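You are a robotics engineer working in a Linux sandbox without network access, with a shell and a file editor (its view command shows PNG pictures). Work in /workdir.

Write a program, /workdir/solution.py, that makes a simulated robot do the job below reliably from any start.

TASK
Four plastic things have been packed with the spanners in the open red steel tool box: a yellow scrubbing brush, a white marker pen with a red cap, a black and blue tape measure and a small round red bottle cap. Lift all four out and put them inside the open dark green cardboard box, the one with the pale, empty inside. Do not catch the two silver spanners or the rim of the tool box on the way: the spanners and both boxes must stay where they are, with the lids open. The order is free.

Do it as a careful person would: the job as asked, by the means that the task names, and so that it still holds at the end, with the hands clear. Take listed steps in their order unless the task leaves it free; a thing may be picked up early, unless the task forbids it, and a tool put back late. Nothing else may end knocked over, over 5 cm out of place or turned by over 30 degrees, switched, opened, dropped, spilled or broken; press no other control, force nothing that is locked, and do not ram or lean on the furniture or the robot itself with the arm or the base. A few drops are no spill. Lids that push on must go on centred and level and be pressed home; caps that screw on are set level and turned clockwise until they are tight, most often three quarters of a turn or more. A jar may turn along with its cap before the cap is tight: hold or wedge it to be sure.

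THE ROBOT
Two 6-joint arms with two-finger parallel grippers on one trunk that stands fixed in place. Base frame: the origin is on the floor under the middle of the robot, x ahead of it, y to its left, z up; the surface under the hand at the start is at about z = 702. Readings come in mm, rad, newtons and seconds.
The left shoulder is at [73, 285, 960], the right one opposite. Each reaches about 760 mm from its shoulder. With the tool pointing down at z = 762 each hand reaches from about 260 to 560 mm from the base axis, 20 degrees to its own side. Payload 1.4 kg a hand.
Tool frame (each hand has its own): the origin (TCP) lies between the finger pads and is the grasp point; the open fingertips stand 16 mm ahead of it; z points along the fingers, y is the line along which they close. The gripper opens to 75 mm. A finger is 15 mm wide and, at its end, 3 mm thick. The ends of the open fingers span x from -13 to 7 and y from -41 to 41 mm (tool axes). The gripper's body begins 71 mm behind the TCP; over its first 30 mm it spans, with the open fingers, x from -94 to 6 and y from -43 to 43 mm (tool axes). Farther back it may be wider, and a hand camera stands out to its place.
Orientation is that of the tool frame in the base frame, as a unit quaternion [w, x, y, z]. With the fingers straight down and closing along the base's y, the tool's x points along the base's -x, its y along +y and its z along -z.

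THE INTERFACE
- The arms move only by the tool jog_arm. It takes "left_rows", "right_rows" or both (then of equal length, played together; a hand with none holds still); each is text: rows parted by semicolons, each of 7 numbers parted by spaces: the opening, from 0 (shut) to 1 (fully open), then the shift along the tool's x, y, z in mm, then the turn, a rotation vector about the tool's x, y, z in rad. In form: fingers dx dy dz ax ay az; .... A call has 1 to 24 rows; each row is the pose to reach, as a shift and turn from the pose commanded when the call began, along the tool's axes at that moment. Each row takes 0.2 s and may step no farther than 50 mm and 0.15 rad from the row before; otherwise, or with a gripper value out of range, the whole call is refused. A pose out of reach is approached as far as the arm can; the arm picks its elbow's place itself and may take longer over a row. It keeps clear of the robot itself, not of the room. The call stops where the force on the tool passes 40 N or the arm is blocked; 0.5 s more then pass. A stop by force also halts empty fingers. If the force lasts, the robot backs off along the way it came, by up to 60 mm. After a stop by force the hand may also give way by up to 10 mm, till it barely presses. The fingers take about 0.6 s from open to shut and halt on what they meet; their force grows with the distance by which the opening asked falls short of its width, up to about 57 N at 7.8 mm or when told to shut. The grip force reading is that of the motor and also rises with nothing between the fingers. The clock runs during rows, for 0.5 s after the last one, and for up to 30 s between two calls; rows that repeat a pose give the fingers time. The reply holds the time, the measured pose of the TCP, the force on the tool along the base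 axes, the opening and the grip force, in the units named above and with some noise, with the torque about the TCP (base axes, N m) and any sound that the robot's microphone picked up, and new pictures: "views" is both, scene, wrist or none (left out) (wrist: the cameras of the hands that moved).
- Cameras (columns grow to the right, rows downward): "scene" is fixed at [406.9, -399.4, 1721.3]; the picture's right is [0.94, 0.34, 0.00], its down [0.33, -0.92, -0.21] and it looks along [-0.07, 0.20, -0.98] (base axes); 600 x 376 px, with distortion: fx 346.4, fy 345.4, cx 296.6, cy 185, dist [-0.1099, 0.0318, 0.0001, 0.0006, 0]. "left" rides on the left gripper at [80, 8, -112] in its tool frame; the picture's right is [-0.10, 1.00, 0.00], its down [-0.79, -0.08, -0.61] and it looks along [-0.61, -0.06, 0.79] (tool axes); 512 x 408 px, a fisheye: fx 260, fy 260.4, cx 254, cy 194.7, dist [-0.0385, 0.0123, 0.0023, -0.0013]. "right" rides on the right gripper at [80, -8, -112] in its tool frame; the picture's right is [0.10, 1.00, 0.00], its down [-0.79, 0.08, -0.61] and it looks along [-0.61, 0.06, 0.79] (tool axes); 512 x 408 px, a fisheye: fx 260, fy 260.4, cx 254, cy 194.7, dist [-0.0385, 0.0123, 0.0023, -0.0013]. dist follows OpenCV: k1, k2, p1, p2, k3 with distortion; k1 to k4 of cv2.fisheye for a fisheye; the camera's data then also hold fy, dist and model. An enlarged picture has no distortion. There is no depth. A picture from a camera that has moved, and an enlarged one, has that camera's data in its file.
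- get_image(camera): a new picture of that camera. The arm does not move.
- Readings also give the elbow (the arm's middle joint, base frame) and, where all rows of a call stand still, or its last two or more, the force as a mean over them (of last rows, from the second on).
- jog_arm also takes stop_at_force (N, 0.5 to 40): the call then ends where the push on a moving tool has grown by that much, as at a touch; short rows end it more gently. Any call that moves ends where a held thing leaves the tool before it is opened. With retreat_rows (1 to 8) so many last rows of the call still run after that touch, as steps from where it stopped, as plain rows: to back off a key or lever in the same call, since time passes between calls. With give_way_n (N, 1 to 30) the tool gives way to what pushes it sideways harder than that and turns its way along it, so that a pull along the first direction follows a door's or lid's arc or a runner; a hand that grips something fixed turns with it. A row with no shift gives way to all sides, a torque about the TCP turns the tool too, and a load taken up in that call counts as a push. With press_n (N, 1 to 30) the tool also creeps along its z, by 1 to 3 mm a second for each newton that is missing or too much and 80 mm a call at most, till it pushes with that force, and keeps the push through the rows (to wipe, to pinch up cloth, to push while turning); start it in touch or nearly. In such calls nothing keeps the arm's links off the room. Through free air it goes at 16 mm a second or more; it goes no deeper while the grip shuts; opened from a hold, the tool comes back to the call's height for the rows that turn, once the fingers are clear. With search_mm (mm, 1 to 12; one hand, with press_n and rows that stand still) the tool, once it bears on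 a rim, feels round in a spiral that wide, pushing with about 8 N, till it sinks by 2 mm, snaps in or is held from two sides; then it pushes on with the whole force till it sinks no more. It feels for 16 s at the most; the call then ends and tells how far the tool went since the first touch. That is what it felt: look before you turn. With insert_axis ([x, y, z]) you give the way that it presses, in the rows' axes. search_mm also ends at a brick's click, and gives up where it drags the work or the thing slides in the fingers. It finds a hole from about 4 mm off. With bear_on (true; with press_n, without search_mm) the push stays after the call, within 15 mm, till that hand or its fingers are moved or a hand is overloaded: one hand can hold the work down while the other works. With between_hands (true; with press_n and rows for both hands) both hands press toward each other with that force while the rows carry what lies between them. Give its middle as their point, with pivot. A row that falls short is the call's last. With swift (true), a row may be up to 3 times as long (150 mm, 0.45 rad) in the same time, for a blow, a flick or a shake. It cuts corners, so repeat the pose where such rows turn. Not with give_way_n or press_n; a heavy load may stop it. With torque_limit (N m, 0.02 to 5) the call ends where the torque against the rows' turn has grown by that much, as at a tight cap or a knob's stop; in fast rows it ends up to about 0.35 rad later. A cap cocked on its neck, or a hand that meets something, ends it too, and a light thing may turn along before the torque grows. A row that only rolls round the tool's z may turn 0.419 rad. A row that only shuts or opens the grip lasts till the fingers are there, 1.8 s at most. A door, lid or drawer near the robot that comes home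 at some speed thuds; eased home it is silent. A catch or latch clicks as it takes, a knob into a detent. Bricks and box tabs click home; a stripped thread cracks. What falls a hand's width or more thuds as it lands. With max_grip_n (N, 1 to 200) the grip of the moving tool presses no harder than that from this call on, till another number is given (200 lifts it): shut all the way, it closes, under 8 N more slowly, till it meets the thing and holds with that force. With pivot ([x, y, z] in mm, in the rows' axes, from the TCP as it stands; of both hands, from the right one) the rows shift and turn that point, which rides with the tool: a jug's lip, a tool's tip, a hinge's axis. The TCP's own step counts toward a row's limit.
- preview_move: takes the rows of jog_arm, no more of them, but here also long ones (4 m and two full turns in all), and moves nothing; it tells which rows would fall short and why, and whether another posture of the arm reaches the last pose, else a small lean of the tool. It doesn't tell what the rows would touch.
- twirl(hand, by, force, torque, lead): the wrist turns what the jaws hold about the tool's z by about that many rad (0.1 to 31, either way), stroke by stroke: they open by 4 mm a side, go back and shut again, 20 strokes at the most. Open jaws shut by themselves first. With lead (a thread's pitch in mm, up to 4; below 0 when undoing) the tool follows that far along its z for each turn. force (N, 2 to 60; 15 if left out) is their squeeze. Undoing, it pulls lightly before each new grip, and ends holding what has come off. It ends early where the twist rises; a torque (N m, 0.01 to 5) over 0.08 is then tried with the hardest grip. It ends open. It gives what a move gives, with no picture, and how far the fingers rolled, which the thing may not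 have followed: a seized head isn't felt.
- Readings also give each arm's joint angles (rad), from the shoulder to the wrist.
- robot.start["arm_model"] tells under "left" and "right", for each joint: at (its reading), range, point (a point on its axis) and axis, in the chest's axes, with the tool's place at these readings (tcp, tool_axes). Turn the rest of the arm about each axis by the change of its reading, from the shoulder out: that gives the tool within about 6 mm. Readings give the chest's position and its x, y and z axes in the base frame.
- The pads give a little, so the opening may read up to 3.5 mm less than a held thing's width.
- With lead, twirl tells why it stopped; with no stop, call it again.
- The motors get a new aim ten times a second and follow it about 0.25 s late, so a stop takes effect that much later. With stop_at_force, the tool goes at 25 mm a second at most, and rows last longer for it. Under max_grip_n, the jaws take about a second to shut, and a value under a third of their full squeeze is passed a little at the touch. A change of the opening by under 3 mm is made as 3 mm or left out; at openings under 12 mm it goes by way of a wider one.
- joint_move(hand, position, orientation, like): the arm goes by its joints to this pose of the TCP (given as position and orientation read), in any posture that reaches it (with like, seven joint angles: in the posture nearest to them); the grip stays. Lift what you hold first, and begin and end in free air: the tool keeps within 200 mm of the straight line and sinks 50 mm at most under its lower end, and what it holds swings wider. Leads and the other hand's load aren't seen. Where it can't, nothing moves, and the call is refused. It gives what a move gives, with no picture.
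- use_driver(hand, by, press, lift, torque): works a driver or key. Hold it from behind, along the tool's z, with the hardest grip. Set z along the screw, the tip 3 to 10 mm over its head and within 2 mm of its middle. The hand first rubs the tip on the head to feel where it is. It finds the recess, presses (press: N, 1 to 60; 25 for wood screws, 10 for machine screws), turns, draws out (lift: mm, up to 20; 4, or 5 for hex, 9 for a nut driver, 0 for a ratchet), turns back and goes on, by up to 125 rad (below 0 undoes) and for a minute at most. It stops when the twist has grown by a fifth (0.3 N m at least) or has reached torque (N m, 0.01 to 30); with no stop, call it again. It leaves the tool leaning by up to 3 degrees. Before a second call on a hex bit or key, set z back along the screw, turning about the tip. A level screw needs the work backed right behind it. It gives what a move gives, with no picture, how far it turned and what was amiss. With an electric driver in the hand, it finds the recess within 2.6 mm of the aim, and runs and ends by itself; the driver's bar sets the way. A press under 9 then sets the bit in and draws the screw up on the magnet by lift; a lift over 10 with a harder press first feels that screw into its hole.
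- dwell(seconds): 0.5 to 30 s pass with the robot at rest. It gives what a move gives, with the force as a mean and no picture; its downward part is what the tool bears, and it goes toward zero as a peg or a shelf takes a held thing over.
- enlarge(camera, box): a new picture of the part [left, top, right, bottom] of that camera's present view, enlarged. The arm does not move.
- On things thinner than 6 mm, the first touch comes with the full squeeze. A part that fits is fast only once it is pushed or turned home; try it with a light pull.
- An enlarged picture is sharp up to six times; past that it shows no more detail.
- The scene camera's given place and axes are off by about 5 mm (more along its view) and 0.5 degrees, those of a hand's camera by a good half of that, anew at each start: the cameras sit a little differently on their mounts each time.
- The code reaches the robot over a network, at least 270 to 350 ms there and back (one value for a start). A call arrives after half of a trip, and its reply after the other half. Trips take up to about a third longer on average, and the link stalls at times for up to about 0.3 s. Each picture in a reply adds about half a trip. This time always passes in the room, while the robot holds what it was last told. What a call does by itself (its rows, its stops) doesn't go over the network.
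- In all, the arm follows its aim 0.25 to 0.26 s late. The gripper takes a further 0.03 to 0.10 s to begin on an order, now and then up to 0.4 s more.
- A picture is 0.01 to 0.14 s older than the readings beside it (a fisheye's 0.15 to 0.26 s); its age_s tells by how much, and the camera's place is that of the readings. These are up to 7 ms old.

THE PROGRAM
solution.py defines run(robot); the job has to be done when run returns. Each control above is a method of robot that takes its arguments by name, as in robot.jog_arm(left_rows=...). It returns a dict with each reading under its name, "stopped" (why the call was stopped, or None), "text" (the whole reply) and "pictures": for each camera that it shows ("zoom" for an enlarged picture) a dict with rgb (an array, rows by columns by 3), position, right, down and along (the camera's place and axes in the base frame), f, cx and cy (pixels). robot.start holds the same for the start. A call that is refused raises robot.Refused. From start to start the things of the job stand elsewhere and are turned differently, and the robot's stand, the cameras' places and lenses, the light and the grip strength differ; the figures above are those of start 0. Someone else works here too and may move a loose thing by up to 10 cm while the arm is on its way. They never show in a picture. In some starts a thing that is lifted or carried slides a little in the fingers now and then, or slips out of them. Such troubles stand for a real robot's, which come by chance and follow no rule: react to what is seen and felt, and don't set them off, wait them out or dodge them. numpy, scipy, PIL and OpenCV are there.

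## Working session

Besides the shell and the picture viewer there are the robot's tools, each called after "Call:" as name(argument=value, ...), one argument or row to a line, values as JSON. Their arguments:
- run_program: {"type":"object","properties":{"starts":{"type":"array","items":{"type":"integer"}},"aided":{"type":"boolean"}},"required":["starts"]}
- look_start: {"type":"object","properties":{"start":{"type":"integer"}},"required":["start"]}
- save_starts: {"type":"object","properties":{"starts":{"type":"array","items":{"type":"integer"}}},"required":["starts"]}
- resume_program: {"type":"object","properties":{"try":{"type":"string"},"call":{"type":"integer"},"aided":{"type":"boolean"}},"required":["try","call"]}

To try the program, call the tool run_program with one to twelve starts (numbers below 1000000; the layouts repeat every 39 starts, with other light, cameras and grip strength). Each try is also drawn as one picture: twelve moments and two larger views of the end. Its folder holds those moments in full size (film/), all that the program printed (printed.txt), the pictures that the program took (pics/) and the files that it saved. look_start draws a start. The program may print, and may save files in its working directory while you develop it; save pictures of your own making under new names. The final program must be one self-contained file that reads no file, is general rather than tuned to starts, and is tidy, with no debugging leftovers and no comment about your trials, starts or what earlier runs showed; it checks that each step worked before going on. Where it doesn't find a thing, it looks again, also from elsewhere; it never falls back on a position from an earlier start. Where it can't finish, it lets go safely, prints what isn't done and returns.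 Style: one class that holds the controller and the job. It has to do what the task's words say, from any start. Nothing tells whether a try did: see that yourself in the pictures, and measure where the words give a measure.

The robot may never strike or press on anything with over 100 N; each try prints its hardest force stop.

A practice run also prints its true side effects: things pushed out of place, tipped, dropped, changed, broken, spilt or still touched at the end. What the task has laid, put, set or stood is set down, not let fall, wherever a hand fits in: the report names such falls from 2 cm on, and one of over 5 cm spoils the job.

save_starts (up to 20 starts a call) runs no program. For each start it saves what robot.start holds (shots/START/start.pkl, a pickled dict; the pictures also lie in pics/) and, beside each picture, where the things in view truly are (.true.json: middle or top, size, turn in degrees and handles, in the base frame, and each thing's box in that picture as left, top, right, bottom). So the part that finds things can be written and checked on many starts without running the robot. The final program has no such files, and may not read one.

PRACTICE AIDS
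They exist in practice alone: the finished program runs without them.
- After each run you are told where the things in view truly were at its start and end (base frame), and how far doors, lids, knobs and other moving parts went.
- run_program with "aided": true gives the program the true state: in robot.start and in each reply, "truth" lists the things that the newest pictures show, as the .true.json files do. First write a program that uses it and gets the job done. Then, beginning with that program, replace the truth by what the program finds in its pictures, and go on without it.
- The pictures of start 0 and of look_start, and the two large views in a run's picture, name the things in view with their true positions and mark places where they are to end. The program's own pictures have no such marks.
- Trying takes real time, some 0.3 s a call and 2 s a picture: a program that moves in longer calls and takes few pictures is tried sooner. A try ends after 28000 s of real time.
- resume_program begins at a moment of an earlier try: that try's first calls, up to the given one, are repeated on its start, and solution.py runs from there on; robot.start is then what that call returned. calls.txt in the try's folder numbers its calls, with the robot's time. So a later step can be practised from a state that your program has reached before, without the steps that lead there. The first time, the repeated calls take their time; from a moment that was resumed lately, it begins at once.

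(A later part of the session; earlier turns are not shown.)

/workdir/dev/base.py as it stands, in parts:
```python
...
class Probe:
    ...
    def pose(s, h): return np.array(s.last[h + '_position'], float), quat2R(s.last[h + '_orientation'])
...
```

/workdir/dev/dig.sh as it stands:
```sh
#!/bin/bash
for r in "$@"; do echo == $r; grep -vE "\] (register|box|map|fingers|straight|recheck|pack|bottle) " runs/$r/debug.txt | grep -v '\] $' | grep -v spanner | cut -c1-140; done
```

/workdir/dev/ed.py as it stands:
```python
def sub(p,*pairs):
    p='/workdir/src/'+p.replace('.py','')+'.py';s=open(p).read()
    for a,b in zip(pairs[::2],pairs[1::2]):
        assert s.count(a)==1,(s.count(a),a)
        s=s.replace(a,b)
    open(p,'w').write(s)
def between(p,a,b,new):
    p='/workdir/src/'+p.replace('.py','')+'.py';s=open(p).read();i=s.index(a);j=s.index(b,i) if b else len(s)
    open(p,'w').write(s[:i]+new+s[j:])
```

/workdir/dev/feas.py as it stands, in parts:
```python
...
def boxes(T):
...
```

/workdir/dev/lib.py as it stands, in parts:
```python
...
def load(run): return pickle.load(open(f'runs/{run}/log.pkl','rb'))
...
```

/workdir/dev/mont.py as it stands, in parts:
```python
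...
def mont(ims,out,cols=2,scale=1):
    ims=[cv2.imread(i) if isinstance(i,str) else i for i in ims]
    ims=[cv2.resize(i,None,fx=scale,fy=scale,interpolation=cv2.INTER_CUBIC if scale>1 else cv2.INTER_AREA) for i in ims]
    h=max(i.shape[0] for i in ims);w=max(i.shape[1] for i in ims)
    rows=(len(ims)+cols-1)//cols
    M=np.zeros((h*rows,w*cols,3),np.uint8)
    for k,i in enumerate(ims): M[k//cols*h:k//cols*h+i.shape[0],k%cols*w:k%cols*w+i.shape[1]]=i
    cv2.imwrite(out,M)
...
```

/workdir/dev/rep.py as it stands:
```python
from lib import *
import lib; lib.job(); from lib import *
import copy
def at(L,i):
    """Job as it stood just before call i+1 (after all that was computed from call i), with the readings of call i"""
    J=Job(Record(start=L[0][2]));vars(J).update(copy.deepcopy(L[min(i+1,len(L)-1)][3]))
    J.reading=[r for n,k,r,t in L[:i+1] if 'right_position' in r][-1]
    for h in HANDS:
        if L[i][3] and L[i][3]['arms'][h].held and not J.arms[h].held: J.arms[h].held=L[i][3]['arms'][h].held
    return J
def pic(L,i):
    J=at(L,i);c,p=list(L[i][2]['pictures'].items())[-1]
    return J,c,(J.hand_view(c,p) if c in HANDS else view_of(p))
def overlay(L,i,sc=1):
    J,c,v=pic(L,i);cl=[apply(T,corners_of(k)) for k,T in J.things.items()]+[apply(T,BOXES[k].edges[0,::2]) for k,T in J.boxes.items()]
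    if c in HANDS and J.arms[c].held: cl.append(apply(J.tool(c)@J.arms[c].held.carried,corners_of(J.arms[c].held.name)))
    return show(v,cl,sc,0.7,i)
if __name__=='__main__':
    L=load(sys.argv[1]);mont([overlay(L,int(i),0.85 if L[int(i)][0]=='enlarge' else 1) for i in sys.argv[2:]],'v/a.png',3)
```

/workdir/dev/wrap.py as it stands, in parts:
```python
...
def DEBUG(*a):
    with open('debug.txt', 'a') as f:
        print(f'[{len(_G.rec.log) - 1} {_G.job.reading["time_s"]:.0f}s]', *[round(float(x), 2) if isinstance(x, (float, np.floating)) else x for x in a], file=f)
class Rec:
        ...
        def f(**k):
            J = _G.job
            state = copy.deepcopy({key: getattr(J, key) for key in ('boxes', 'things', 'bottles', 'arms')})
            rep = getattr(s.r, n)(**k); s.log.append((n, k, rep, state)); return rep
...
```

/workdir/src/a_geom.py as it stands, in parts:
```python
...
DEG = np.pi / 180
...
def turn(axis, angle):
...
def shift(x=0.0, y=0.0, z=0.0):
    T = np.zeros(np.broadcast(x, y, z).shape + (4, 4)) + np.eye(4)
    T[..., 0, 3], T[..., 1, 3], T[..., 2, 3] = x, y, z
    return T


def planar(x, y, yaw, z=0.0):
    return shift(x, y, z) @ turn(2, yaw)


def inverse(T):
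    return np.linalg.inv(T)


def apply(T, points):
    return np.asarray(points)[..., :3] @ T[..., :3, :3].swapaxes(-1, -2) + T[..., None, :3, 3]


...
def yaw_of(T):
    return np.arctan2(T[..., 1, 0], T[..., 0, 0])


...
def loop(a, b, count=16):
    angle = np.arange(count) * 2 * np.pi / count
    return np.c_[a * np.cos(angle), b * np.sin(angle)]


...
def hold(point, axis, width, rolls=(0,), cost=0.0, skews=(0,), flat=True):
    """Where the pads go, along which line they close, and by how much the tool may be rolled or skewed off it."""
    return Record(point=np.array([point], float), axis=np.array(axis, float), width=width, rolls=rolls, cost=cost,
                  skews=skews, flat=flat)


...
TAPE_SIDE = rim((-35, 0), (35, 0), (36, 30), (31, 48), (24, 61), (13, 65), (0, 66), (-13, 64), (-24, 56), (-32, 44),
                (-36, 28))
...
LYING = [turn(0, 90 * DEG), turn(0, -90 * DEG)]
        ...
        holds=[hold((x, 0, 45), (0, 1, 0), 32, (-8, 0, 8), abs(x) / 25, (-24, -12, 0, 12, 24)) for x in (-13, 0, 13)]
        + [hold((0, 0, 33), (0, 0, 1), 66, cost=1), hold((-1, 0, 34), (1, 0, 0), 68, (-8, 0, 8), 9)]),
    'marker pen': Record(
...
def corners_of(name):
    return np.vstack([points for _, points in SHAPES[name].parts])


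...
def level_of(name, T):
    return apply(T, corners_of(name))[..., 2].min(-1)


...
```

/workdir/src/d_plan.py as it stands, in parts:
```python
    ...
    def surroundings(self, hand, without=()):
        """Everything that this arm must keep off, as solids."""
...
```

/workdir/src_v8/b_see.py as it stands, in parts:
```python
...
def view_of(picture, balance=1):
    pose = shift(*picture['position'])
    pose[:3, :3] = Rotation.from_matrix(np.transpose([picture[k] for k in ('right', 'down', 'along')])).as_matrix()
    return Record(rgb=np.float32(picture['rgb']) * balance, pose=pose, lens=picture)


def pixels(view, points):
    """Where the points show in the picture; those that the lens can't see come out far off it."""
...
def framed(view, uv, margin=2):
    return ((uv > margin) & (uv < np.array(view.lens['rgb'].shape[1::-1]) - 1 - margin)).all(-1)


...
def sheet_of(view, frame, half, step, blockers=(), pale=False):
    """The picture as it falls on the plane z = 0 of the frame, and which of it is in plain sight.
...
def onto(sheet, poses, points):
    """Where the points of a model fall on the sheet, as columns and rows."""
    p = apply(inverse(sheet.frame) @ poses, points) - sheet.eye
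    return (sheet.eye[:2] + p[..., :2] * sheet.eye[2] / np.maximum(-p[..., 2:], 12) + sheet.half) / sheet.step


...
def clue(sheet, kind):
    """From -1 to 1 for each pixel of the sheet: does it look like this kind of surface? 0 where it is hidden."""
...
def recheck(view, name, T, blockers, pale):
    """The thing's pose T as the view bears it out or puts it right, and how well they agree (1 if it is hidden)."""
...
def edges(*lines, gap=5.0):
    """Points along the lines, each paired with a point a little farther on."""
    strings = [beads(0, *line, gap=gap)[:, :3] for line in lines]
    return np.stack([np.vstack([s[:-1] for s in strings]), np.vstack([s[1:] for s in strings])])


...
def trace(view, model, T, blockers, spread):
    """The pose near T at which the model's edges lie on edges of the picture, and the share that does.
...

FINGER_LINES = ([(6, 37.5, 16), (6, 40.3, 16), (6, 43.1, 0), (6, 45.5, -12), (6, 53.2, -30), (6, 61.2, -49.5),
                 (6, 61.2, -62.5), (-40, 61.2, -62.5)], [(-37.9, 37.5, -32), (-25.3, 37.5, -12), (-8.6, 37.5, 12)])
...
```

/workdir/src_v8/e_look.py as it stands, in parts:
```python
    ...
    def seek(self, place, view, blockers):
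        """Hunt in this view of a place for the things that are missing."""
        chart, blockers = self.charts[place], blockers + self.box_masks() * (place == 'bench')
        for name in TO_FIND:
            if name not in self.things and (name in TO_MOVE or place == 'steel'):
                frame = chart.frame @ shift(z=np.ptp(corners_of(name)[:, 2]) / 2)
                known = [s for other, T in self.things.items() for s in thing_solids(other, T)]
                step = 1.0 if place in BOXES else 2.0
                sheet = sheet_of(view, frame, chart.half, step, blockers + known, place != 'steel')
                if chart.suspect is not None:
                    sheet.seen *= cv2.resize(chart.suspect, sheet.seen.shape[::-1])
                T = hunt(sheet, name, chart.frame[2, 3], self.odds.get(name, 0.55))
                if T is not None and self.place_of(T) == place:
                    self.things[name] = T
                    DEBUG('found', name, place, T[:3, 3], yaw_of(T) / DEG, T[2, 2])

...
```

```bash
cd /workdir && cat src/c_ctrl.py && grep -h "found tape" runs/023_*/debug.txt runs/022_*/debug.txt | awk '$NF<0.5' | head -40
```

```text
# -------------------------------------------------------------------------------------------------- the job

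FRICTION = np.array([3, 10, 4, 4, 5, 6]) / 1000     # how far each joint trails its aim, in rad
ARM_DOUBT = np.r_[np.array([1.5, 1.2, 1.2, 2.5, 2.5, 3]) * DEG, 10, 10, 4]
NUDGE = 4.0         # gap credited to things in the green box, where a nudge does no harm
SLIDE = 10.0        # how far a carried thing may slide down in the fingers unnoticed
HOVER = 7.0         # height over a thing's top from which the fingertips press down to drag it
PRESS = 11.0        # how far below the top they are then aimed; the soft arm makes a few newtons of it
AWKWARD = 17        # the cost of a grasp beyond which it is worth shifting the thing first
RASH = 28           # the cost beyond which a shift is not worth its risk
CLASH = 100         # the cost of planning one thing where it bars the way for another


class Job:
    """The controller and the job. A step that goes wrong raises RuntimeError, and the job takes stock anew."""

    def __init__(self, robot):
        self.robot, self.reading = robot, robot.start
        self.boxes, self.things, self.berths, self.charts, self.arms = {}, {}, {}, {}, {}
        self.bottles, self.first_scene, self.alarms = [], None, []
        self.tries, self.shifts, self.odds = dict.fromkeys(TO_MOVE, 0), dict.fromkeys(TO_MOVE, 0), {}
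        self.balance = {camera: balance_of(picture) for camera, picture in robot.start['pictures'].items()}
        for hand in HANDS:
            mount = inverse(self.read_pose(hand)) @ view_of(robot.start['pictures'][hand]).pose
            self.arms[hand] = Record(
                aim=self.read_joints(hand), sense=np.zeros(6), grip=1.0, mount=mount, drift=0.2,
                fitted=False, error=np.zeros(9), doubt=np.diag(ARM_DOUBT ** 2), seen_at=None, held=None)

    # ------------------------------------------------------------------------------------- where the arms are

    def read_pose(self, hand):
        T = shift(*self.reading[hand + '_position'])
        T[:3, :3] = Rotation.from_quat(np.roll(self.reading[hand + '_orientation'], -1)).as_matrix()
        return T

    def read_joints(self, hand):
        return joints_for(hand, self.read_pose(hand))

    def tool(self, hand, error=None):
        """The tool's true pose: the readings, put right by six joint offsets and a shift."""
        error = self.arms[hand].error if error is None else error
        return shift(*error[6:]) @ tool_pose(hand, self.read_joints(hand) + error[:6])

    def joints(self, hand):
        return joints_for(hand, self.tool(hand))

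    def as_read(self, hand, q):
        """What the readings say at these true joint angles."""
        error = self.arms[hand].error
        return joints_for(hand, shift(*-error[6:]) @ tool_pose(hand, q)) - error[:6]

    def opening(self, hand):
        return self.reading[hand + '_opening']

    # ------------------------------------------------------------------------------------------------ moving

    def jog(self, hand, aims, **options):
        """One call that takes the commanded pose through these joint angles."""
        arm, aims = self.arms[hand], joints_for(hand, tool_pose(hand, aims), least_bend=0.25)
        steps = inverse(tool_pose(hand, arm.aim)) @ tool_pose(hand, aims)
        rows = '; '.join(' '.join(f'{value:.5f}' for value in (arm.grip, *twist_of(T))) for T in steps)
        self.reading = self.robot.jog_arm(**{hand + '_rows': rows}, **options)
        arm.aim = aims[-1]
        if self.reading['stopped']:
            arm.aim, arm.drift = self.read_joints(hand), 1.0
            raise RuntimeError(f'the {hand} arm was stopped: {self.reading["stopped"]}')

    def lead(self, hand, q):
        """How far the aim has to lead these joint angles, against friction and the load's weight."""
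        arm = self.arms[hand]
        return FRICTION * arm.sense + (SHAPES[arm.held.name].weight * sag(hand, q) if arm.held else 0)

    def rows_along(self, hand, path, room, speed):
        """Readings to pass through, one for each row: short steps where it is tight, and a rest at the end."""
        path = resample(path, 3)
        stride = speed if room is None else np.clip(0.8 * room(path).min(1), 7, speed)[1:]
        path = self.as_read(hand, path)
        tools = tool_pose(hand, path)
        moves = np.array([twist_of(T) for T in inverse(tools[:-1]) @ tools[1:]])
        sweep = np.max([np.linalg.norm(moves[:, :3], axis=1), np.linalg.norm(moves[:, 3:], axis=1) * 300,
                        np.abs(np.diff(path, axis=0) * LEVER).max(1) / 2], axis=0)
        clock = np.r_[0, np.cumsum(sweep / stride)]
        ticks = np.linspace(0, clock[-1], int(clock[-1]) + 2)
        ticks = np.r_[ticks[1:-1], ticks[-1] - 0.3 * ticks[1], ticks[-1], ticks[-1]]
        return np.stack([np.interp(ticks, clock, column) for column in path.T], 1)

    def follow(self, hand, path, room=None, speed=40.0, look=False):
        """Move along a path of true joint angles. With look, the last reply holds the hand's picture."""
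        arm, before = self.arms[hand], self.read_joints(hand)
        rows = self.rows_along(hand, path, room, speed)
        trim = arm.aim - before - self.lead(hand, before)
        parts = np.array_split(rows, (len(rows) + 23) // 24)
        for part in parts:
            aims, travel = [], 0.0
            for q in part:
                step, before = q - before, q
                travel += np.linalg.norm(step * LEVER)
                arm.sense = np.clip(arm.sense + np.where(np.abs(step) * LEVER > 0.25, step / 0.0015, 0), -1, 1)
                trim = trim * np.exp(-np.linalg.norm(step * LEVER) / 40)
                aims.append(q + self.lead(hand, q) + trim)
            views = {'views': 'wrist'} if look and part is parts[-1] else {}
            self.jog(hand, self.ease_in(hand, np.array(aims)), **views)
            off = (tool_pose(hand, before) - self.read_pose(hand))[:3, 3]
            if np.linalg.norm(off) > 30:
                raise RuntimeError(f'the {hand} arm is {np.linalg.norm(off):.0f} mm off its path')
            if travel > 80:     # after a stop the commanded pose is known only roughly, and is learnt anew
                arm.aim = arm.aim - arm.drift * (before - self.read_joints(hand))
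                arm.drift = max(arm.drift / (1 + arm.drift), 0.05)

    def ease_in(self, hand, aims):
        """Shorten any row that would be too long a step from the one before."""
        before = self.arms[hand].aim
        for aim in aims:
            step = twist_of(inverse(tool_pose(hand, before)) @ tool_pose(hand, aim))
            excess = max(np.linalg.norm(step[:3]) / 47, np.linalg.norm(step[3:]) / 0.14, 1)
            aim[:] = before = before + (aim - before) / excess
        return aims

    def settle(self, hand, q, tolerance):
        """Correct what friction and sag have left, until the fingertips are at their goal or meet something."""
        before = np.inf
        for _ in range(3):
            miss = np.linalg.norm((self.tool(hand) - tool_pose(hand, q))[:3, 3])
            if miss < tolerance or miss > 0.8 * before:
                break
            before = miss
            self.follow(hand, [self.joints(hand), q], speed=8)

    def relieve(self, hand):
        """Stop pressing on whatever is in the way."""
        self.jog(hand, self.ease_in(hand, np.linspace(self.arms[hand].aim, self.read_joints(hand), 4)[1:]))

    def set_grip(self, hand, opening, **options):
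        self.arms[hand].grip = float(np.clip(opening / FULL_OPENING, 0, 1))
        self.jog(hand, self.arms[hand].aim[None], **options)

    def go(self, hand, q, target=None, look=False):
        room = self.room_now(hand, target)
        self.follow(hand, self.path_to(hand, q, room), room, look=look)

    def glide(self, hand, tools, room):
        """Take the tool slowly through these poses, as far as there is room."""
        path = joints_for(hand, tools)
        gap = room(path).min(1)
        free = np.cumprod((gap > min(gap[0] - 2, 6)) & (self.slack(hand, path) > 0)).sum()
        self.follow(hand, path[:max(free, 2)], speed=10)

    def approach(self, hand, path, place, look, target=None):
        """Follow the path into a place, with stops from which the hand's camera can tell where the hand is.
        At each, look(picture) gives the goal anew. The last stretch is left to the caller."""
        located, room = False, self.room_now(hand, target)
        for distance in (170, 90, 35):
            path = resample(path, 3)
            steps = np.linalg.norm(np.diff(tool_pose(hand, path)[:, :3, 3], axis=0), axis=1)
            stop, tight = np.searchsorted(np.cumsum(steps), steps.sum() - np.array([distance, 90])) + 1
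            if distance > 90 and (stop == 1 or room(path[stop:tight + 1]).min() > 18):
                continue
            stop = next((i for i in range(stop, 5 * located, -3) if self.has_sight(hand, path[i], place)), None)
            if stop is None:
                continue
            self.follow(hand, path[:stop + 1], room, look=True)
            picture, path = self.reading['pictures'][hand], path[stop:]
            if self.locate(hand, picture, place):
                located, goal = True, look(picture)
                room = self.room_now(hand, target)
                path = self.bend(hand, path, goal, room)
            elif not located:
                raise RuntimeError(f'the {hand} hand does not see what it should in front of it')
        return path, room

    def park(self, hand, target=None):
        if np.abs(self.read_joints(hand) - PARKED).max() > 0.25:
            self.go(hand, PARKED, target)
[34 175s] found tape measure steel [475.6 -52.1 720. ] 87.08 0.0
[72 332s] found tape measure steel [475.4 -51.6 720. ] 86.18 0.0
[75 332s] found tape measure steel [475.3 -52.  720. ] 86.44 0.0
[78 332s] found tape measure steel [475.2 -52.  720. ] 86.54 0.0
[81 332s] found tape measure steel [475.7 -52.1 720. ] 88.43 0.0
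[84 332s] found tape measure steel [476.  -51.5 720. ] 86.0 0.0
[87 332s] found tape measure steel [475.2 -51.8 720. ] 86.37 0.0
[90 332s] found tape measure steel [476.  -51.6 720. ] 86.06 0.0
[93 332s] found tape measure steel [476.  -52.4 720. ] 87.85 0.0
[96 332s] found tape measure steel [476.  -52.4 720. ] 87.88 0.0
[42 245s] found tape measure steel [ 483.9 -111.7  720. ] -107.27 0.0
[33 153s] found tape measure steel [436.1 -79.  720. ] 161.61 0.0
```

```bash
cd /workdir && for r in runs/023_* runs/025*; do echo $r $(grep -h "found tape" $r/debug.txt | awk '{print $1, $NF}' | tr '\n' ' ') $(grep -h DROP $r/debug.txt); done; dev/dig.sh 025_start3924 | head -70
```

```text
runs/023_start3900 [5 1.0 [64 306s] DROP brush height 91.98
runs/023_start3901 [5 1.0 [73 372s] DROP brush height 120.93
runs/023_start3905 [5 1.0 [61 292s] DROP brush height 132.66
runs/023_start3910 [5 1.0 [60 304s] DROP brush height 73.96
runs/023_start3911 [5 1.0 [36 1.0 [73 1.0 [86 1.0 [99 1.0 [114 1.0 [117 1.0 [120 1.0 [123 1.0 [135 1.0 [138 1.0 [30 184s] DROP tape measure height 238.69
runs/023_start3920 [5 1.0 [45 1.0 [40 247s] DROP tape measure height 114.02
runs/023_start3922 [5 1.0 [34 1.0 [29 183s] DROP tape measure height 80.97
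runs/023_start3924 [5 1.0 [34 0.0 [72 0.0 [75 0.0 [78 0.0 [81 0.0 [84 0.0 [87 0.0 [90 0.0 [93 0.0 [96 0.0 [29 167s] DROP tape measure height 126.18
runs/023_start3925 [5 1.0 [72 1.0 [90 1.0 [250 1.0 [66 368s] DROP tape measure height 150.46
runs/023_start3931 [5 1.0 [42 0.0 [37 238s] DROP tape measure height 135.54
runs/023_start3934 [5 1.0 [44 1.0 [39 237s] DROP tape measure height 126.95
runs/023_start3937 [6 1.0 [36 1.0 [53 1.0 [31 206s] DROP tape measure height 208.67
runs/025_start3924 [3 1.0 [22 0.0 [32 0.0 [44 0.0 [88 0.0 [91 0.0 [94 0.0 [97 0.0 [100 0.0 [103 0.0 [106 0.0
== 025_start3924
[3 178s] found brush steel [661.7   1.9 705. ] -90.24 1.0
[3 178s] found tape measure steel [507.4 -60.3 705. ] -179.97 1.0
[3 178s] found bottle cap steel [430.6 -51.7 716. ] 15.68 1.0
[3 178s] found marker pen card [ 499.4 -313.7  714.2] 171.26 1.0
[3 178s] move tape measure right 9.13 16.99 width 32 to [ 420.3 -277.7  705. ]
[8 267s] PRINT Trouble: the tape measure is not where it was
[12 276s] move tape measure right 8.11 15.76 width 32 to [ 418.5 -277.3  705. ]
[17 331s] PRINT Trouble: the right hand does not get to the tape measure
[22 342s] found tape measure steel [476.3 -52.1 720. ] 86.52 0.0
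[22 342s] move tape measure right 16.7 19.92 width 66 to [416.9  66.9 720. ]
[27 378s] PRINT Trouble: the right arm is 31 mm off its path
[32 387s] found tape measure steel [476.2 -52.4 720. ] 87.71 0.0
[32 387s] move tape measure right 16.39 19.59 width 66 to [416.9  66.9 720. ]
[38 422s] grip tape measure 73.3 [-0.8  0.8  0.9]
[41 437s] PRINT Trouble: the right hand did not get hold of the tape measure
[44 437s] found tape measure steel [476.6 -52.3 720. ] 89.03 0.0
[44 437s] move bottle cap right 5.48 10.49 width 40 to [ 497.  -273.4  716. ]
[50 497s] grip bottle cap 38.4 [ 0.   0.9 -0.3]
[55 512s] put bottle cap [-1.2 -0.3  4.3] [-5.2, 0.3, 6.8] 38.4
[62 526s] move brush right 3.41 138.04 width 26 to [ 472.  -279.6  729. ]
[68 573s] grip brush 24.4 [ 0.4 -1.3 -1.5]
[69 578s] load [-0.1  1.9 -1.5  1.7 -5.7] 0.94
[69 578s] landing [-6.5  2.  -0.3] [36.1 33.6 30.6 22.1 18.6]
[70 581s] load [ 0.2  0.4 -0.5 -0.1 -0.7] 0.95
[70 581s] landing [-7.1  2.4  0.1] [36.1 32.9 27.6 20.3 17.1]
[72 586s] put brush [ 1.1 -0.  -3.4] [-0.4, 0.1, 0.9] 24.1
[79 599s] found brush card [ 464.3 -300.1  705. ] 170.08 1.0
[79 599s] move brush right 1.19 17.51 width 26 to [ 463.5 -354.1  705. ]
[81 633s] PRINT Trouble: the brush is not where it was
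[88 640s] found tape measure steel [476.4 -52.5 720. ] 89.92 0.0
[91 640s] found tape measure steel [476.4 -53.1 720. ] 89.99 0.0
[94 640s] found tape measure steel [476.3 -53.2 720. ] 90.0 0.0
[97 640s] found tape measure steel [476.3 -52.7 720. ] 89.68 0.0
[100 640s] found tape measure steel [476.3 -52.6 720. ] 89.67 0.0
[103 640s] found tape measure steel [476.4 -52.6 720. ] 89.97 0.0
[106 640s] found tape measure steel [476.2 -52.6 720. ] 89.51 0.0
[106 640s] PRINT Not in the green box: tape measure
[106 640s] end real 852 cpu 410
```

```bash
cd /workdir && grep -h "found tape" runs/02[12]_*/debug.txt runs/01*/debug.txt | awk '$NF<0.5' | wc -l; grep -l "found tape.* 0.0$" runs/0*/debug.txt; cat > dev/t_flat.py <<'EOF'
"""flat tape close-ups: RUN:call:place ..."""
from rep import *
def sheet_at(a):
    run,i,place=a.split(':');i=int(i);L=load(run);J=at(L,i);T=J.things['tape measure']
    j=max(k for k in range(i+1) if L[k][0]=='enlarge' and np.abs(pixels(view_of(L[k][2]['pictures']['zoom']),J.boxes[place][:3,3]+[0,0,740])-[300,188]).max()<130)
    v=view_of(L[j][2]['pictures']['zoom'],J.balance['scene'])
    return J,v,T,place
if __name__=='__main__':
    ims=[]
    for a in sys.argv[1:]:
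        J,v,T,place=sheet_at(a)
        c=apply(T,corners_of('tape measure'));m=(c.min(0)+c.max(0))/2
        s=sheet_of(v,shift(m[0],m[1],735),(70,70),0.35,[],place!='steel')
        im=np.clip((s.rgb/255)**0.6*255,0,255).astype(np.uint8)[::-1].copy()
        im2=im.copy()
        for p in onto(s,T,corners_of('tape measure')): cv2.circle(im2,(int(p[0]),im.shape[0]-1-int(p[1])),1,(0,255,0),-1)
        d=np.repeat(np.uint8((clue(s,'dark')+1)*127)[::-1,:,None],3,2)
        ims+=[im,im2,d]
    mont(ims,'v/a.png',3)
EOF
./py dev/t_flat.py 023_start3924:34:steel 023_start3931:42:steel 022_start3931:33:steel
```

```text
6
runs/011_start59/debug.txt
runs/012_start61/debug.txt
runs/012_start64/debug.txt
runs/015_start64/debug.txt
runs/022_start3931/debug.txt
runs/023_start3924/debug.txt
runs/023_start3931/debug.txt
runs/025_start3924/debug.txt
```

View /workdir/v/a.png

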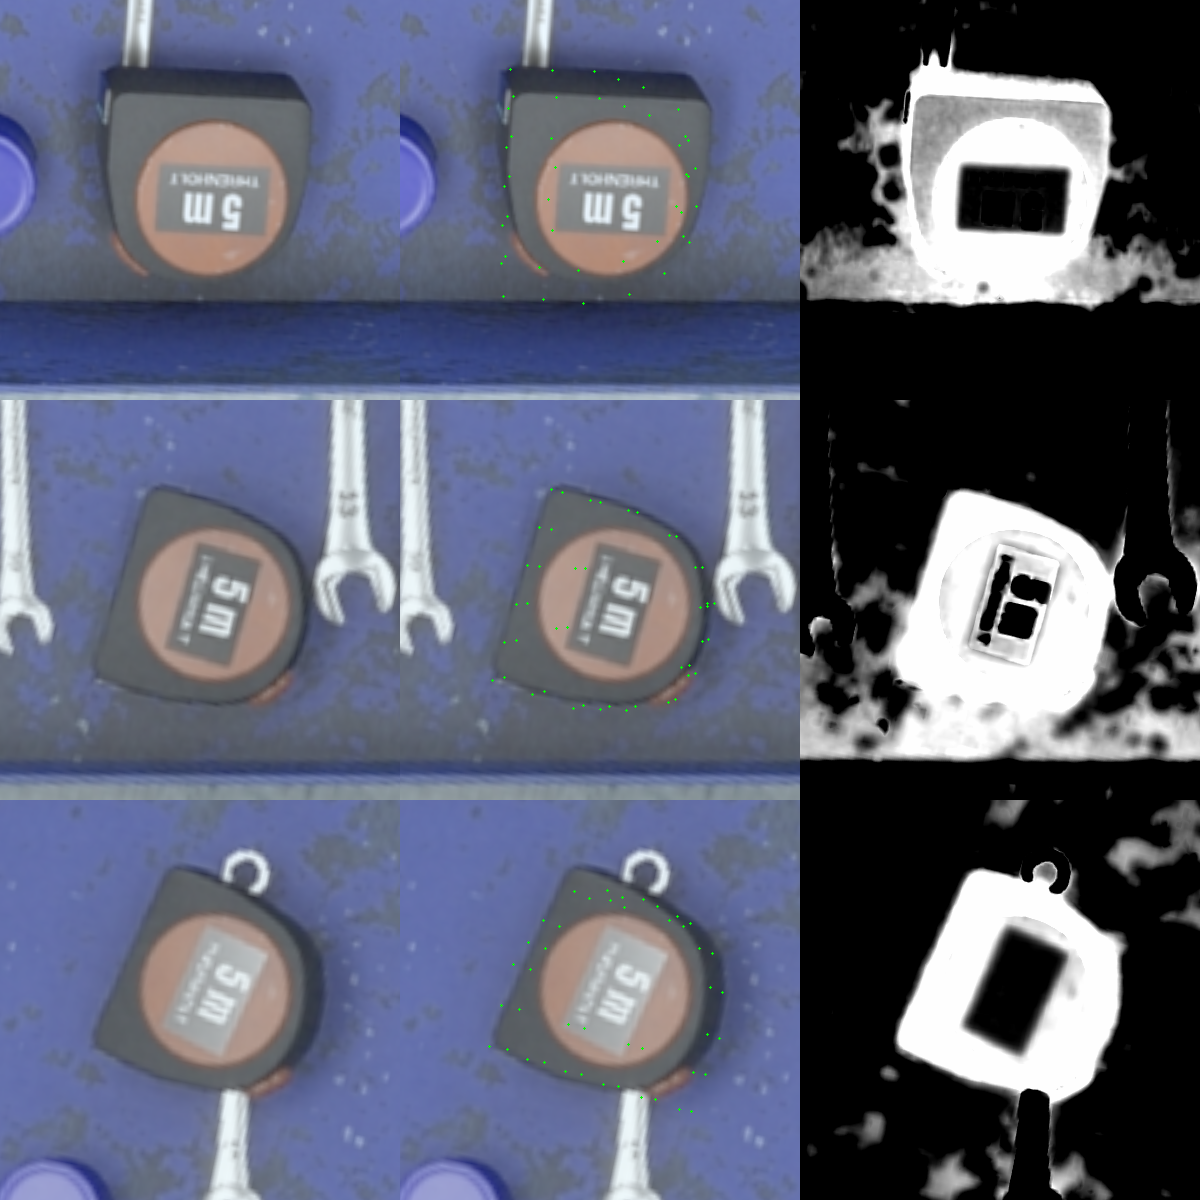

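```bash
cd /workdir && cat > dev/t_faces.py <<'EOF'
"""both faces of the upright tape, from the logged pictures of RUN..."""
from rep import *
best={1:[],-1:[]}
for run in sys.argv[1:]:
    L=load(run)
    for i,(n,k,r,t) in enumerate(L):
        if i and r.get('pictures') and t and 'tape measure' in t['things']:
            J,c,v=pic(L,i)
            if 'tape measure' not in J.things: continue
            T=J.things['tape measure']
            if T[2,2]<0.9: continue
            e=apply(inverse(T),[v.pose[:3,3]])[0]-[0,0,33];side=int(np.sign(e[1]))
            if not framed(v,pixels(v,apply(T,corners_of('tape measure')))).all(): continue
            q=abs(e[1])/np.linalg.norm(e)*v.lens['f']/np.linalg.norm(e)
            F=T@shift(0,16*side,33)@turn(0,90*DEG)
            s=sheet_of(v,F,(50,50),0.4,[])
            best[side].append((q,run,i,np.clip((s.rgb/255)**0.6*255,0,255).astype(np.uint8)[::-1,:,::-1].copy()))
ims=[]
for side in (1,-1):
    b=sorted(best[side],key=lambda x:-x[0])[:5];print(side,[x[:3] for x in b]);ims+=[x[3] for x in b]
mont(ims,'v/a.png',5)
EOF
./py dev/t_faces.py 021_start3904 021_start3906 021_start3907 021_start3912 021_start3913 021_start3914
```

```text
1 [(np.float64(0.7465571439563358), '021_start3904', 10), (np.float64(0.7154029845967628), '021_start3914', 10), (np.float64(0.6895821414874821), '021_start3906', 10), (np.float64(0.6887015146855778), '021_start3907', 10), (np.float64(0.6813554027185663), '021_start3913', 11)]
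-1 [(np.float64(0.8835164030392282), '021_start3912', 10), (np.float64(0.5822583789846263), '021_start3912', 9), (np.float64(0.5357041205404007), '021_start3913', 75), (np.float64(0.3739767177785104), '021_start3907', 66), (np.float64(0.32976550871868776), '021_start3912', 45)]
```

View /workdir/v/a.png

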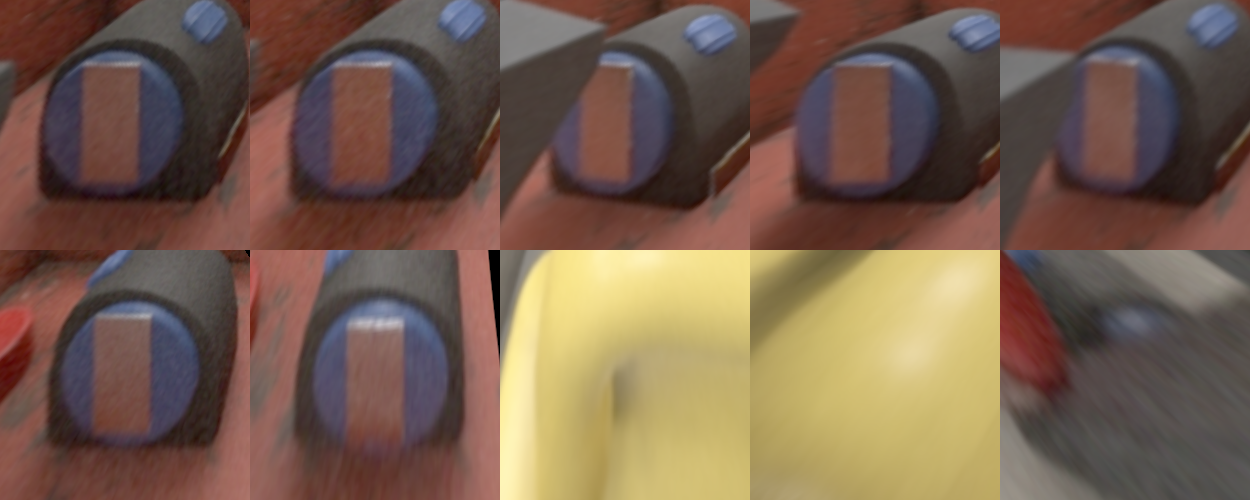

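```bash
cd /workdir && cp -r src src_v9 && cat > dev/t_flat2.py <<'EOF'
from t_flat import *
SIDE2=[(-34,0),(34,0),(35,30),(31,48),(24,59),(13,65),(0,67),(-13,65),(-24,58),(-31,46),(-34,30),(-34,0)]
E=edges([(x,y-35,0) for x,y in SIDE2],[(x,y,0) for x,y in np.vstack([loop(26,26),loop(26,26)[:1]])],gap=4)
ims=[]
for a in sys.argv[1:]:
    J,v,T,place=sheet_at(a)
    m=(T@shift(z=35))[:3,3]
    for rep in range(3):
        fits=[trace(v,E,planar(m[0],m[1],yaw_of(T)+k*45*DEG,m[2]+15),[],(8,8,0,14)) for k in range(8)]
        print(a,[(round(float(yaw_of(F)/DEG)),round(float(s),2)) for F,s in fits])
    F=max(fits,key=lambda f:f[1])[0];print(F[:3,3]-m)
    s=sheet_of(v,shift(m[0],m[1],735),(70,70),0.35,[],place!='steel')
    im=np.clip((s.rgb/255)**0.6*255,0,255).astype(np.uint8)[::-1,:,::-1].copy()
    for p in onto(s,F,E[0]): cv2.circle(im,(int(p[0]),im.shape[0]-1-int(p[1])),1,(0,255,0),-1)
    ims.append(im)
mont(ims,'v/a.png',3)
EOF
grep -n "found tape.* 0.0$" runs/01[125]*/debug.txt; ./py dev/t_flat2.py 023_start3924:34:steel 023_start3931:42:steel 022_start3931:33:steel 025_start3924:44:steel 023_start3924:75:steel
```

```text
runs/011_start59/debug.txt:96:[55 192s] found tape measure steel [493.   84.6 720. ] -106.08 0.0
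runs/011_start59/debug.txt:133:[87 283s] found tape measure card [ 472. -245.  720.] -153.17 0.0
runs/012_start61/debug.txt:151:[97 349s] found tape measure card [ 310.7 -399.9  720. ] 75.69 0.0
runs/012_start64/debug.txt:136:[121 428s] found tape measure card [ 606.2 -302.2  720. ] -99.15 0.0
runs/015_start64/debug.txt:7:[3 453s] found tape measure card [ 605.9 -302.1  720. ] -98.82 0.0
023_start3924:34:steel [(90, 0.84), (138, 0.77), (178, 0.99), (-134, 0.76), (-92, 0.85), (-47, 0.76), (-3, 0.78), (37, 0.74)]
023_start3924:34:steel [(90, 0.84), (138, 0.76), (178, 0.99), (-138, 0.77), (-91, 0.85), (-47, 0.76), (-3, 0.78), (37, 0.74)]
023_start3924:34:steel [(90, 0.84), (138, 0.77), (178, 0.99), (-138, 0.77), (-91, 0.85), (-46, 0.75), (-3, 0.77), (37, 0.73)]
[-0.5  2.2 15. ]
023_start3931:42:steel [(-109, 0.99), (-60, 0.75), (-14, 0.94), (33, 0.87), (75, 0.93), (122, 0.89), (165, 0.98), (-149, 0.78)]
023_start3931:42:steel [(-109, 0.99), (-60, 0.75), (-15, 0.94), (33, 0.87), (75, 0.93), (122, 0.89), (165, 0.98), (-149, 0.78)]
023_start3931:42:steel [(-108, 0.99), (-60, 0.76), (-14, 0.94), (33, 0.88), (75, 0.93), (122, 0.89), (165, 0.98), (-139, 0.82)]
[-1.1  2.9 15. ]
022_start3931:33:steel [(155, 0.94), (-151, 0.82), (-113, 0.99), (-65, 0.81), (-16, 0.92), (21, 0.89), (72, 0.89), (117, 0.9)]
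022_start3931:33:steel [(155, 0.94), (-151, 0.82), (-113, 0.99), (-65, 0.81), (-17, 0.92), (21, 0.89), (72, 0.89), (117, 0.9)]
022_start3931:33:steel [(155, 0.94), (-151, 0.82), (-113, 0.99), (-65, 0.81), (-17, 0.92), (21, 0.89), (72, 0.89), (117, 0.9)]
[ 0.5 -3.7 15. ]
025_start3924:44:steel [(90, 0.83), (134, 0.75), (178, 0.99), (-134, 0.78), (-90, 0.85), (-47, 0.75), (-3, 0.8), (37, 0.68)]
025_start3924:44:steel [(90, 0.83), (134, 0.75), (178, 1.0), (-135, 0.78), (-91, 0.85), (-47, 0.75), (-3, 0.81), (37, 0.68)]
025_start3924:44:steel [(90, 0.83), (134, 0.75), (178, 1.0), (-135, 0.78), (-91, 0.85), (-47, 0.75), (-3, 0.81), (37, 0.68)]
[-0.9  1.7 15. ]Traceback (most recent call last):
  File "/workdir/dev/t_flat2.py", line 6, in <module>
    J,v,T,place=sheet_at(a)
                ~~~~~~~~^^^
  File "/workdir/dev/t_flat.py", line 4, in sheet_at
    run,i,place=a.split(':');i=int(i);L=load(run);J=at(L,i);T=J.things['tape measure']
                                                              ~~~~~~~~^^^^^^^^^^^^^^^^
KeyError: 'tape measure'
```

```bash
cd /workdir && cat > dev/t_flat2.py <<'EOF'
from t_flat import *
SIDE2=[(-34,0),(34,0),(35,30),(31,48),(24,59),(13,65),(0,67),(-13,65),(-24,58),(-31,46),(-34,30),(-34,0)]
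Es={'nodisc':edges([(x,y-35,0) for x,y in SIDE2],gap=4),'side':edges([(x,y-35,0) for x,y in [*TAPE_SIDE,TAPE_SIDE[0]]],gap=4),
 'side.97':edges([(x*.97,(y-35)*.97,0) for x,y in [*TAPE_SIDE,TAPE_SIDE[0]]],gap=4)}
for a in sys.argv[1:]:
  try: J,v,T,place=sheet_at(a)
  except Exception as e: print(a,repr(e));continue
  m=(T@shift(z=35))[:3,3]
  for k,E in Es.items():
    fits=[trace(v,E,planar(m[0],m[1],yaw_of(T)+k*45*DEG,m[2]+15),[],(7,7,0,14)) for k in range(8)]
    fits.sort(key=lambda f:-f[1])
    print(a,k,[(round(float(yaw_of(F)/DEG)),round(float(s),2)) for F,s in fits[:4]],(fits[0][0][:2,3]-m[:2]).round(1))
EOF
./py dev/t_flat2.py 023_start3924:34:steel 023_start3931:42:steel 022_start3931:33:steel 025_start3924:44:steel 011_start59:55:steel 011_start59:87:card 012_start61:97:card 012_start64:121:card 015_start64:3:card
```

```text
023_start3924:34:steel nodisc [(177, 0.98), (81, 0.89), (-100, 0.88), (-65, 0.83)] [-1.3  2.9]
023_start3924:34:steel side [(177, 0.99), (-97, 0.89), (80, 0.87), (-60, 0.86)] [-2.3  2.8]
023_start3924:34:steel side.97 [(176, 1.0), (78, 0.91), (-97, 0.88), (-63, 0.86)] [-1.4  3.1]
023_start3931:42:steel nodisc [(-107, 1.0), (-11, 0.94), (169, 0.94), (73, 0.88)] [0.1 2.4]
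023_start3931:42:steel side [(-107, 1.0), (73, 0.91), (-16, 0.9), (170, 0.89)] [-0.6  2.3]
023_start3931:42:steel side.97 [(-107, 1.0), (73, 0.96), (168, 0.96), (-14, 0.94)] [-0.9  3. ]
022_start3931:33:steel nodisc [(-114, 0.98), (160, 0.94), (-15, 0.91), (114, 0.91)] [ 1.2 -4.3]
022_start3931:33:steel side [(-114, 1.0), (117, 0.94), (161, 0.91), (-15, 0.89)] [ 0.9 -4.3]
022_start3931:33:steel side.97 [(-114, 1.0), (158, 0.99), (116, 0.91), (-17, 0.88)] [ 0.8 -4.2]
025_start3924:44:steel nodisc [(176, 1.0), (80, 0.89), (-97, 0.88), (51, 0.82)] [-2.2  2.7]
025_start3924:44:steel side [(176, 0.97), (80, 0.89), (-97, 0.89), (-53, 0.87)] [-1.4  2.8]
025_start3924:44:steel side.97 [(177, 1.0), (79, 0.88), (-96, 0.86), (-64, 0.83)] [-1.7  2.7]
011_start59:55:steel nodisc [(84, 0.97), (-3, 0.94), (-102, 0.91), (173, 0.89)] [ 0.9 -3.5]
011_start59:55:steel side [(-9, 0.96), (84, 0.96), (-159, 0.91), (-102, 0.89)] [5.  0.8]
011_start59:55:steel side.97 [(78, 0.97), (-2, 0.96), (-158, 0.93), (-102, 0.91)] [-0.3 -0.4]
011_start59:87:card nodisc [(24, 1.0), (-63, 0.88), (121, 0.88), (-2, 0.8)] [ 1.5 -0.3]
011_start59:87:card side [(24, 1.0), (-71, 0.89), (113, 0.83), (-10, 0.81)] [ 1.4 -0.4]
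011_start59:87:card side.97 [(25, 1.0), (-63, 0.88), (115, 0.87), (62, 0.86)] [ 1.  -1.2]
012_start61:97:card nodisc [(165, 1.0), (-101, 0.94), (71, 0.91), (-62, 0.88)] [-1.4  0.3]
012_start61:97:card side [(163, 1.0), (-102, 0.93), (-61, 0.91), (72, 0.89)] [-0.5  5.4]
012_start61:97:card side.97 [(164, 1.0), (-102, 0.93), (-60, 0.9), (69, 0.87)] [-1.6  0.6]
012_start64:121:card nodisc [(1, 0.91), (80, 0.76), (163, 0.76), (30, 0.74)] [-14.8   4.6]
012_start64:121:card side [(0, 0.86), (-99, 0.74), (79, 0.74), (37, 0.71)] [-16.4   0.6]
012_start64:121:card side.97 [(0, 0.83), (87, 0.78), (-103, 0.77), (158, 0.75)] [-16.   -0.2]
015_start64:3:card nodisc [(4, 0.89), (163, 0.8), (80, 0.76), (30, 0.74)] [-16.8   6. ]
015_start64:3:card side [(-1, 0.86), (-101, 0.77), (139, 0.76), (162, 0.74)] [-16.1   0.5]
015_start64:3:card side.97 [(5, 0.87), (158, 0.77), (-102, 0.74), (30, 0.74)] [-16.4   5.2]
```

```bash
cd /workdir && cat > dev/t_flat3.py <<'EOF'
from t_flat import *
SIDE2=[(-34,0),(34,0),(35,30),(31,48),(24,59),(13,65),(0,67),(-13,65),(-24,58),(-31,46),(-34,30),(-34,0)]
E=edges([(x,y-35,0) for x,y in SIDE2],gap=4)
ims=[]
for a in sys.argv[1:]:
    J,v,T,place=sheet_at(a)
    m=(T@shift(z=35))[:3,3]
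    fits=[trace(v,E,planar(m[0],m[1],yaw_of(T)+k*45*DEG,m[2]+15),[],(7,7,0,14)) for k in range(8)]
    F=max(fits,key=lambda f:f[1])[0]
    s=sheet_of(v,shift(m[0],m[1],735),(70,70),0.35,[],place!='steel')
    im=np.clip((s.rgb/255)**0.6*255,0,255).astype(np.uint8)[::-1,:,::-1].copy()
    for p in onto(s,F,E[0]): cv2.circle(im,(int(p[0]),im.shape[0]-1-int(p[1])),1,(0,255,0),-1)
    for p in onto(s,T,corners_of('tape measure')): cv2.circle(im,(int(p[0]),im.shape[0]-1-int(p[1])),1,(255,0,255),-1)
    ims.append(im)
mont(ims,'v/a.png',3)
EOF
./py dev/t_flat3.py 011_start59:55:steel 011_start59:87:card 012_start61:97:card 012_start64:121:card 023_start3924:34:steel 022_start3931:33:steel
```

```text
(no output)
```

View /workdir/v/a.png

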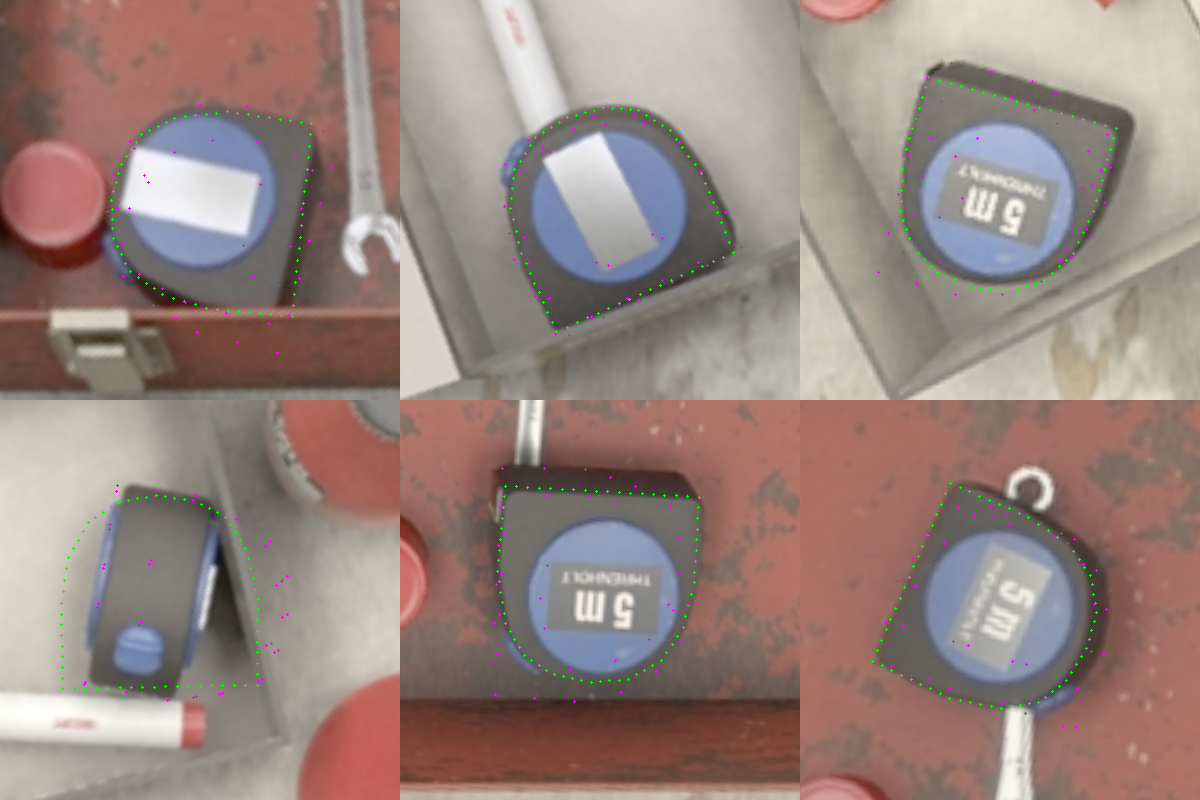

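```bash
cd /workdir && cat > /tmp/e1.py <<'EOF'
from ed import *
sub('b_see', """FINGER_LINES = (""", """TAPE_FACE = edges([(-34, -35, 0), (34, -35, 0), (35, -5, 0), (31, 13, 0), (24, 24, 0), (13, 30, 0), (0, 32, 0),
                   (-13, 30, 0), (-24, 23, 0), (-31, 11, 0), (-34, -5, 0), (-34, -35, 0)], gap=4)


def trace_flat_tape(view, T, blockers):
    \"\"\"On its side the tape measure is nearly round, and only the edges of its upper face tell its heading.\"\"\"
    top = planar(*(T @ shift(z=35))[:2, 3], yaw_of(T) + np.pi * (T[2, 1] > 0), T[2, 3] + 15)
    fits = [trace(view, TAPE_FACE, top @ turn(2, yaw * DEG), blockers, (7, 7, 0, 14)) for yaw in range(0, 360, 45)]
    return max(fits, key=lambda fit: fit[1])[0] @ shift(0, -35, -15) @ LYING[1]


FINGER_LINES = (""")
sub('e_look', """                    self.things[name] = T
                    DEBUG('found', name, place, T[:3, 3], yaw_of(T) / DEG, T[2, 2])""", """                    if name == 'tape measure' and T[2, 2] < 0.5:
                        T = trace_flat_tape(view, T, blockers + known)
                    self.things[name] = T
                    DEBUG('found', name, place, T[:3, 3], yaw_of(T) / DEG, T[2, 2])""")
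sub('a_geom', "hold((0, 0, 33), (0, 0, 1), 66, cost=1)", "hold((0, 0, 33), (0, 0, 1), 67, cost=1)")
EOF
./py /tmp/e1.py && cat > dev/t_flat4.py <<'EOF'
from t_flat import *
for a in sys.argv[1:]:
    J,v,T,place=sheet_at(a);n='tape measure'
    bl=J.surroundings(None,(n,))[1:]
    F=trace_flat_tape(v,T,bl)
    print(a,round(float(yaw_of(F)/DEG)),F[:3,3].round(1),F[2,:3].round(2),level_of(n,F).round(1))
    G,ag=recheck(v,n,F,bl,place!='steel');print('   recheck',round(float(ag),2),(G-F)[:2,3].round(1),round(float((yaw_of(G)-yaw_of(F))/DEG)))
EOF
./py dev/t_flat4.py 011_start59:55:steel 011_start59:87:card 012_start61:97:card 023_start3924:34:steel 022_start3931:33:steel 023_start3931:42:steel 025_start3924:44:steel 2>&1 | grep -v "^\[" ; ./py dev/t_s2.py "tape measure" 023_start3924:34 023_start3931:42 022_start3931:33 2>&1 | cut -c1-220
```

```text
011_start59:55:steel 84 [495.   87.2 720. ] [ 0. -1.  0.] 705.0
   recheck 0.8 [0. 0.] 0
011_start59:87:card 24 [ 472. -246.  720.] [ 0. -1.  0.] 705.0
   recheck 0.94 [0. 0.] 0
012_start61:97:card 165 [ 352.4 -374.6  720. ] [ 0. -1.  0.] 705.0
   recheck 0.82 [0. 0.] 0
023_start3924:34:steel 177 [511.3 -16.  720. ] [ 0. -1.  0.] 705.0
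   recheck 0.89 [0. 0.] 0
022_start3931:33:steel -114 [416.4 -36.  720. ] [ 0. -1.  0.] 705.0
   recheck 0.69 [0. 0.] 0
023_start3931:42:steel -107 [ 484.  -109.2  720. ] [ 0. -1.  0.] 705.0
   recheck 0.91 [0. 0.] 0
025_start3924:44:steel 176 [511.8 -15.4 720. ] [ 0. -1.  0.] 705.0
   recheck 0.88 [0. 0.] 0
023_start3924:34
   ('packed', ['marker pen'], 'pose', array([511.3, -16. , 720. ]), np.float64(0.0))
   [('r', 20.4, 68), ('l', 30.0, 68), ('r', 30.3, 68), ('r', 33.4, 68), ('l', 35.4, 68)]
   ('floor', (6, (20.4, 34.1)), 'stack', (159, (20.4, 34.1)), 'empty', (299, (20.4, 21.4)), 'steel', (206, (20.4, 22.3)))
   ((False, np.float64(22.3), np.float64(26.4), array([-58.8,  47. ])), 13.2)
   ((False, np.float64(25.3), np.float64(5.7), array([-94.2,  83.9])), 19.7)
023_start3931:42
   ('packed', ['marker pen'], 'pose', array([ 483.8, -109.3,  720. ]), np.float64(0.0))
   [('r', 17.0, 67), ('r', 18.3, 68), ('r', 21.2, 68), ('l', 22.3, 68), ('r', 27.2, 68)]
   ('floor', (410, (17.0, 18.2)), 'stack', (624, (17.0, 18.2)), 'empty', (426, (17.0, 18.0)), 'steel', (236, (17.0, 19.2)))
   ((True, np.float64(11.2), np.float64(8.0), array([-11.3,  64. ])), 8.5)
   ((True, np.float64(11.2), np.float64(8.5), array([-11.3,  64. ])), 12.6)
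022_start3931:33
   ('packed', ['marker pen'], 'pose', array([416.2, -36.1, 720. ]), np.float64(0.0))
   [('r', 4.3, 67), ('r', 18.5, 68), ('r', 20.3, 68), ('l', 20.7, 68), ('l', 26.1, 67), ('r', 29.3, 68)]
   ('floor', (244, (4.3, 9.3)), 'stack', (460, (4.3, 9.3)), 'empty', (312, (4.3, 6.0)), 'steel', (262, (4.3, 6.1)))
   ((False, np.float64(6.1), np.float64(6.1), array([-38.5,  23.8])), 10.8)
   ((False, np.float64(6.1), np.float64(4.8), array([-38.5,  23.8])), 15.4)
```

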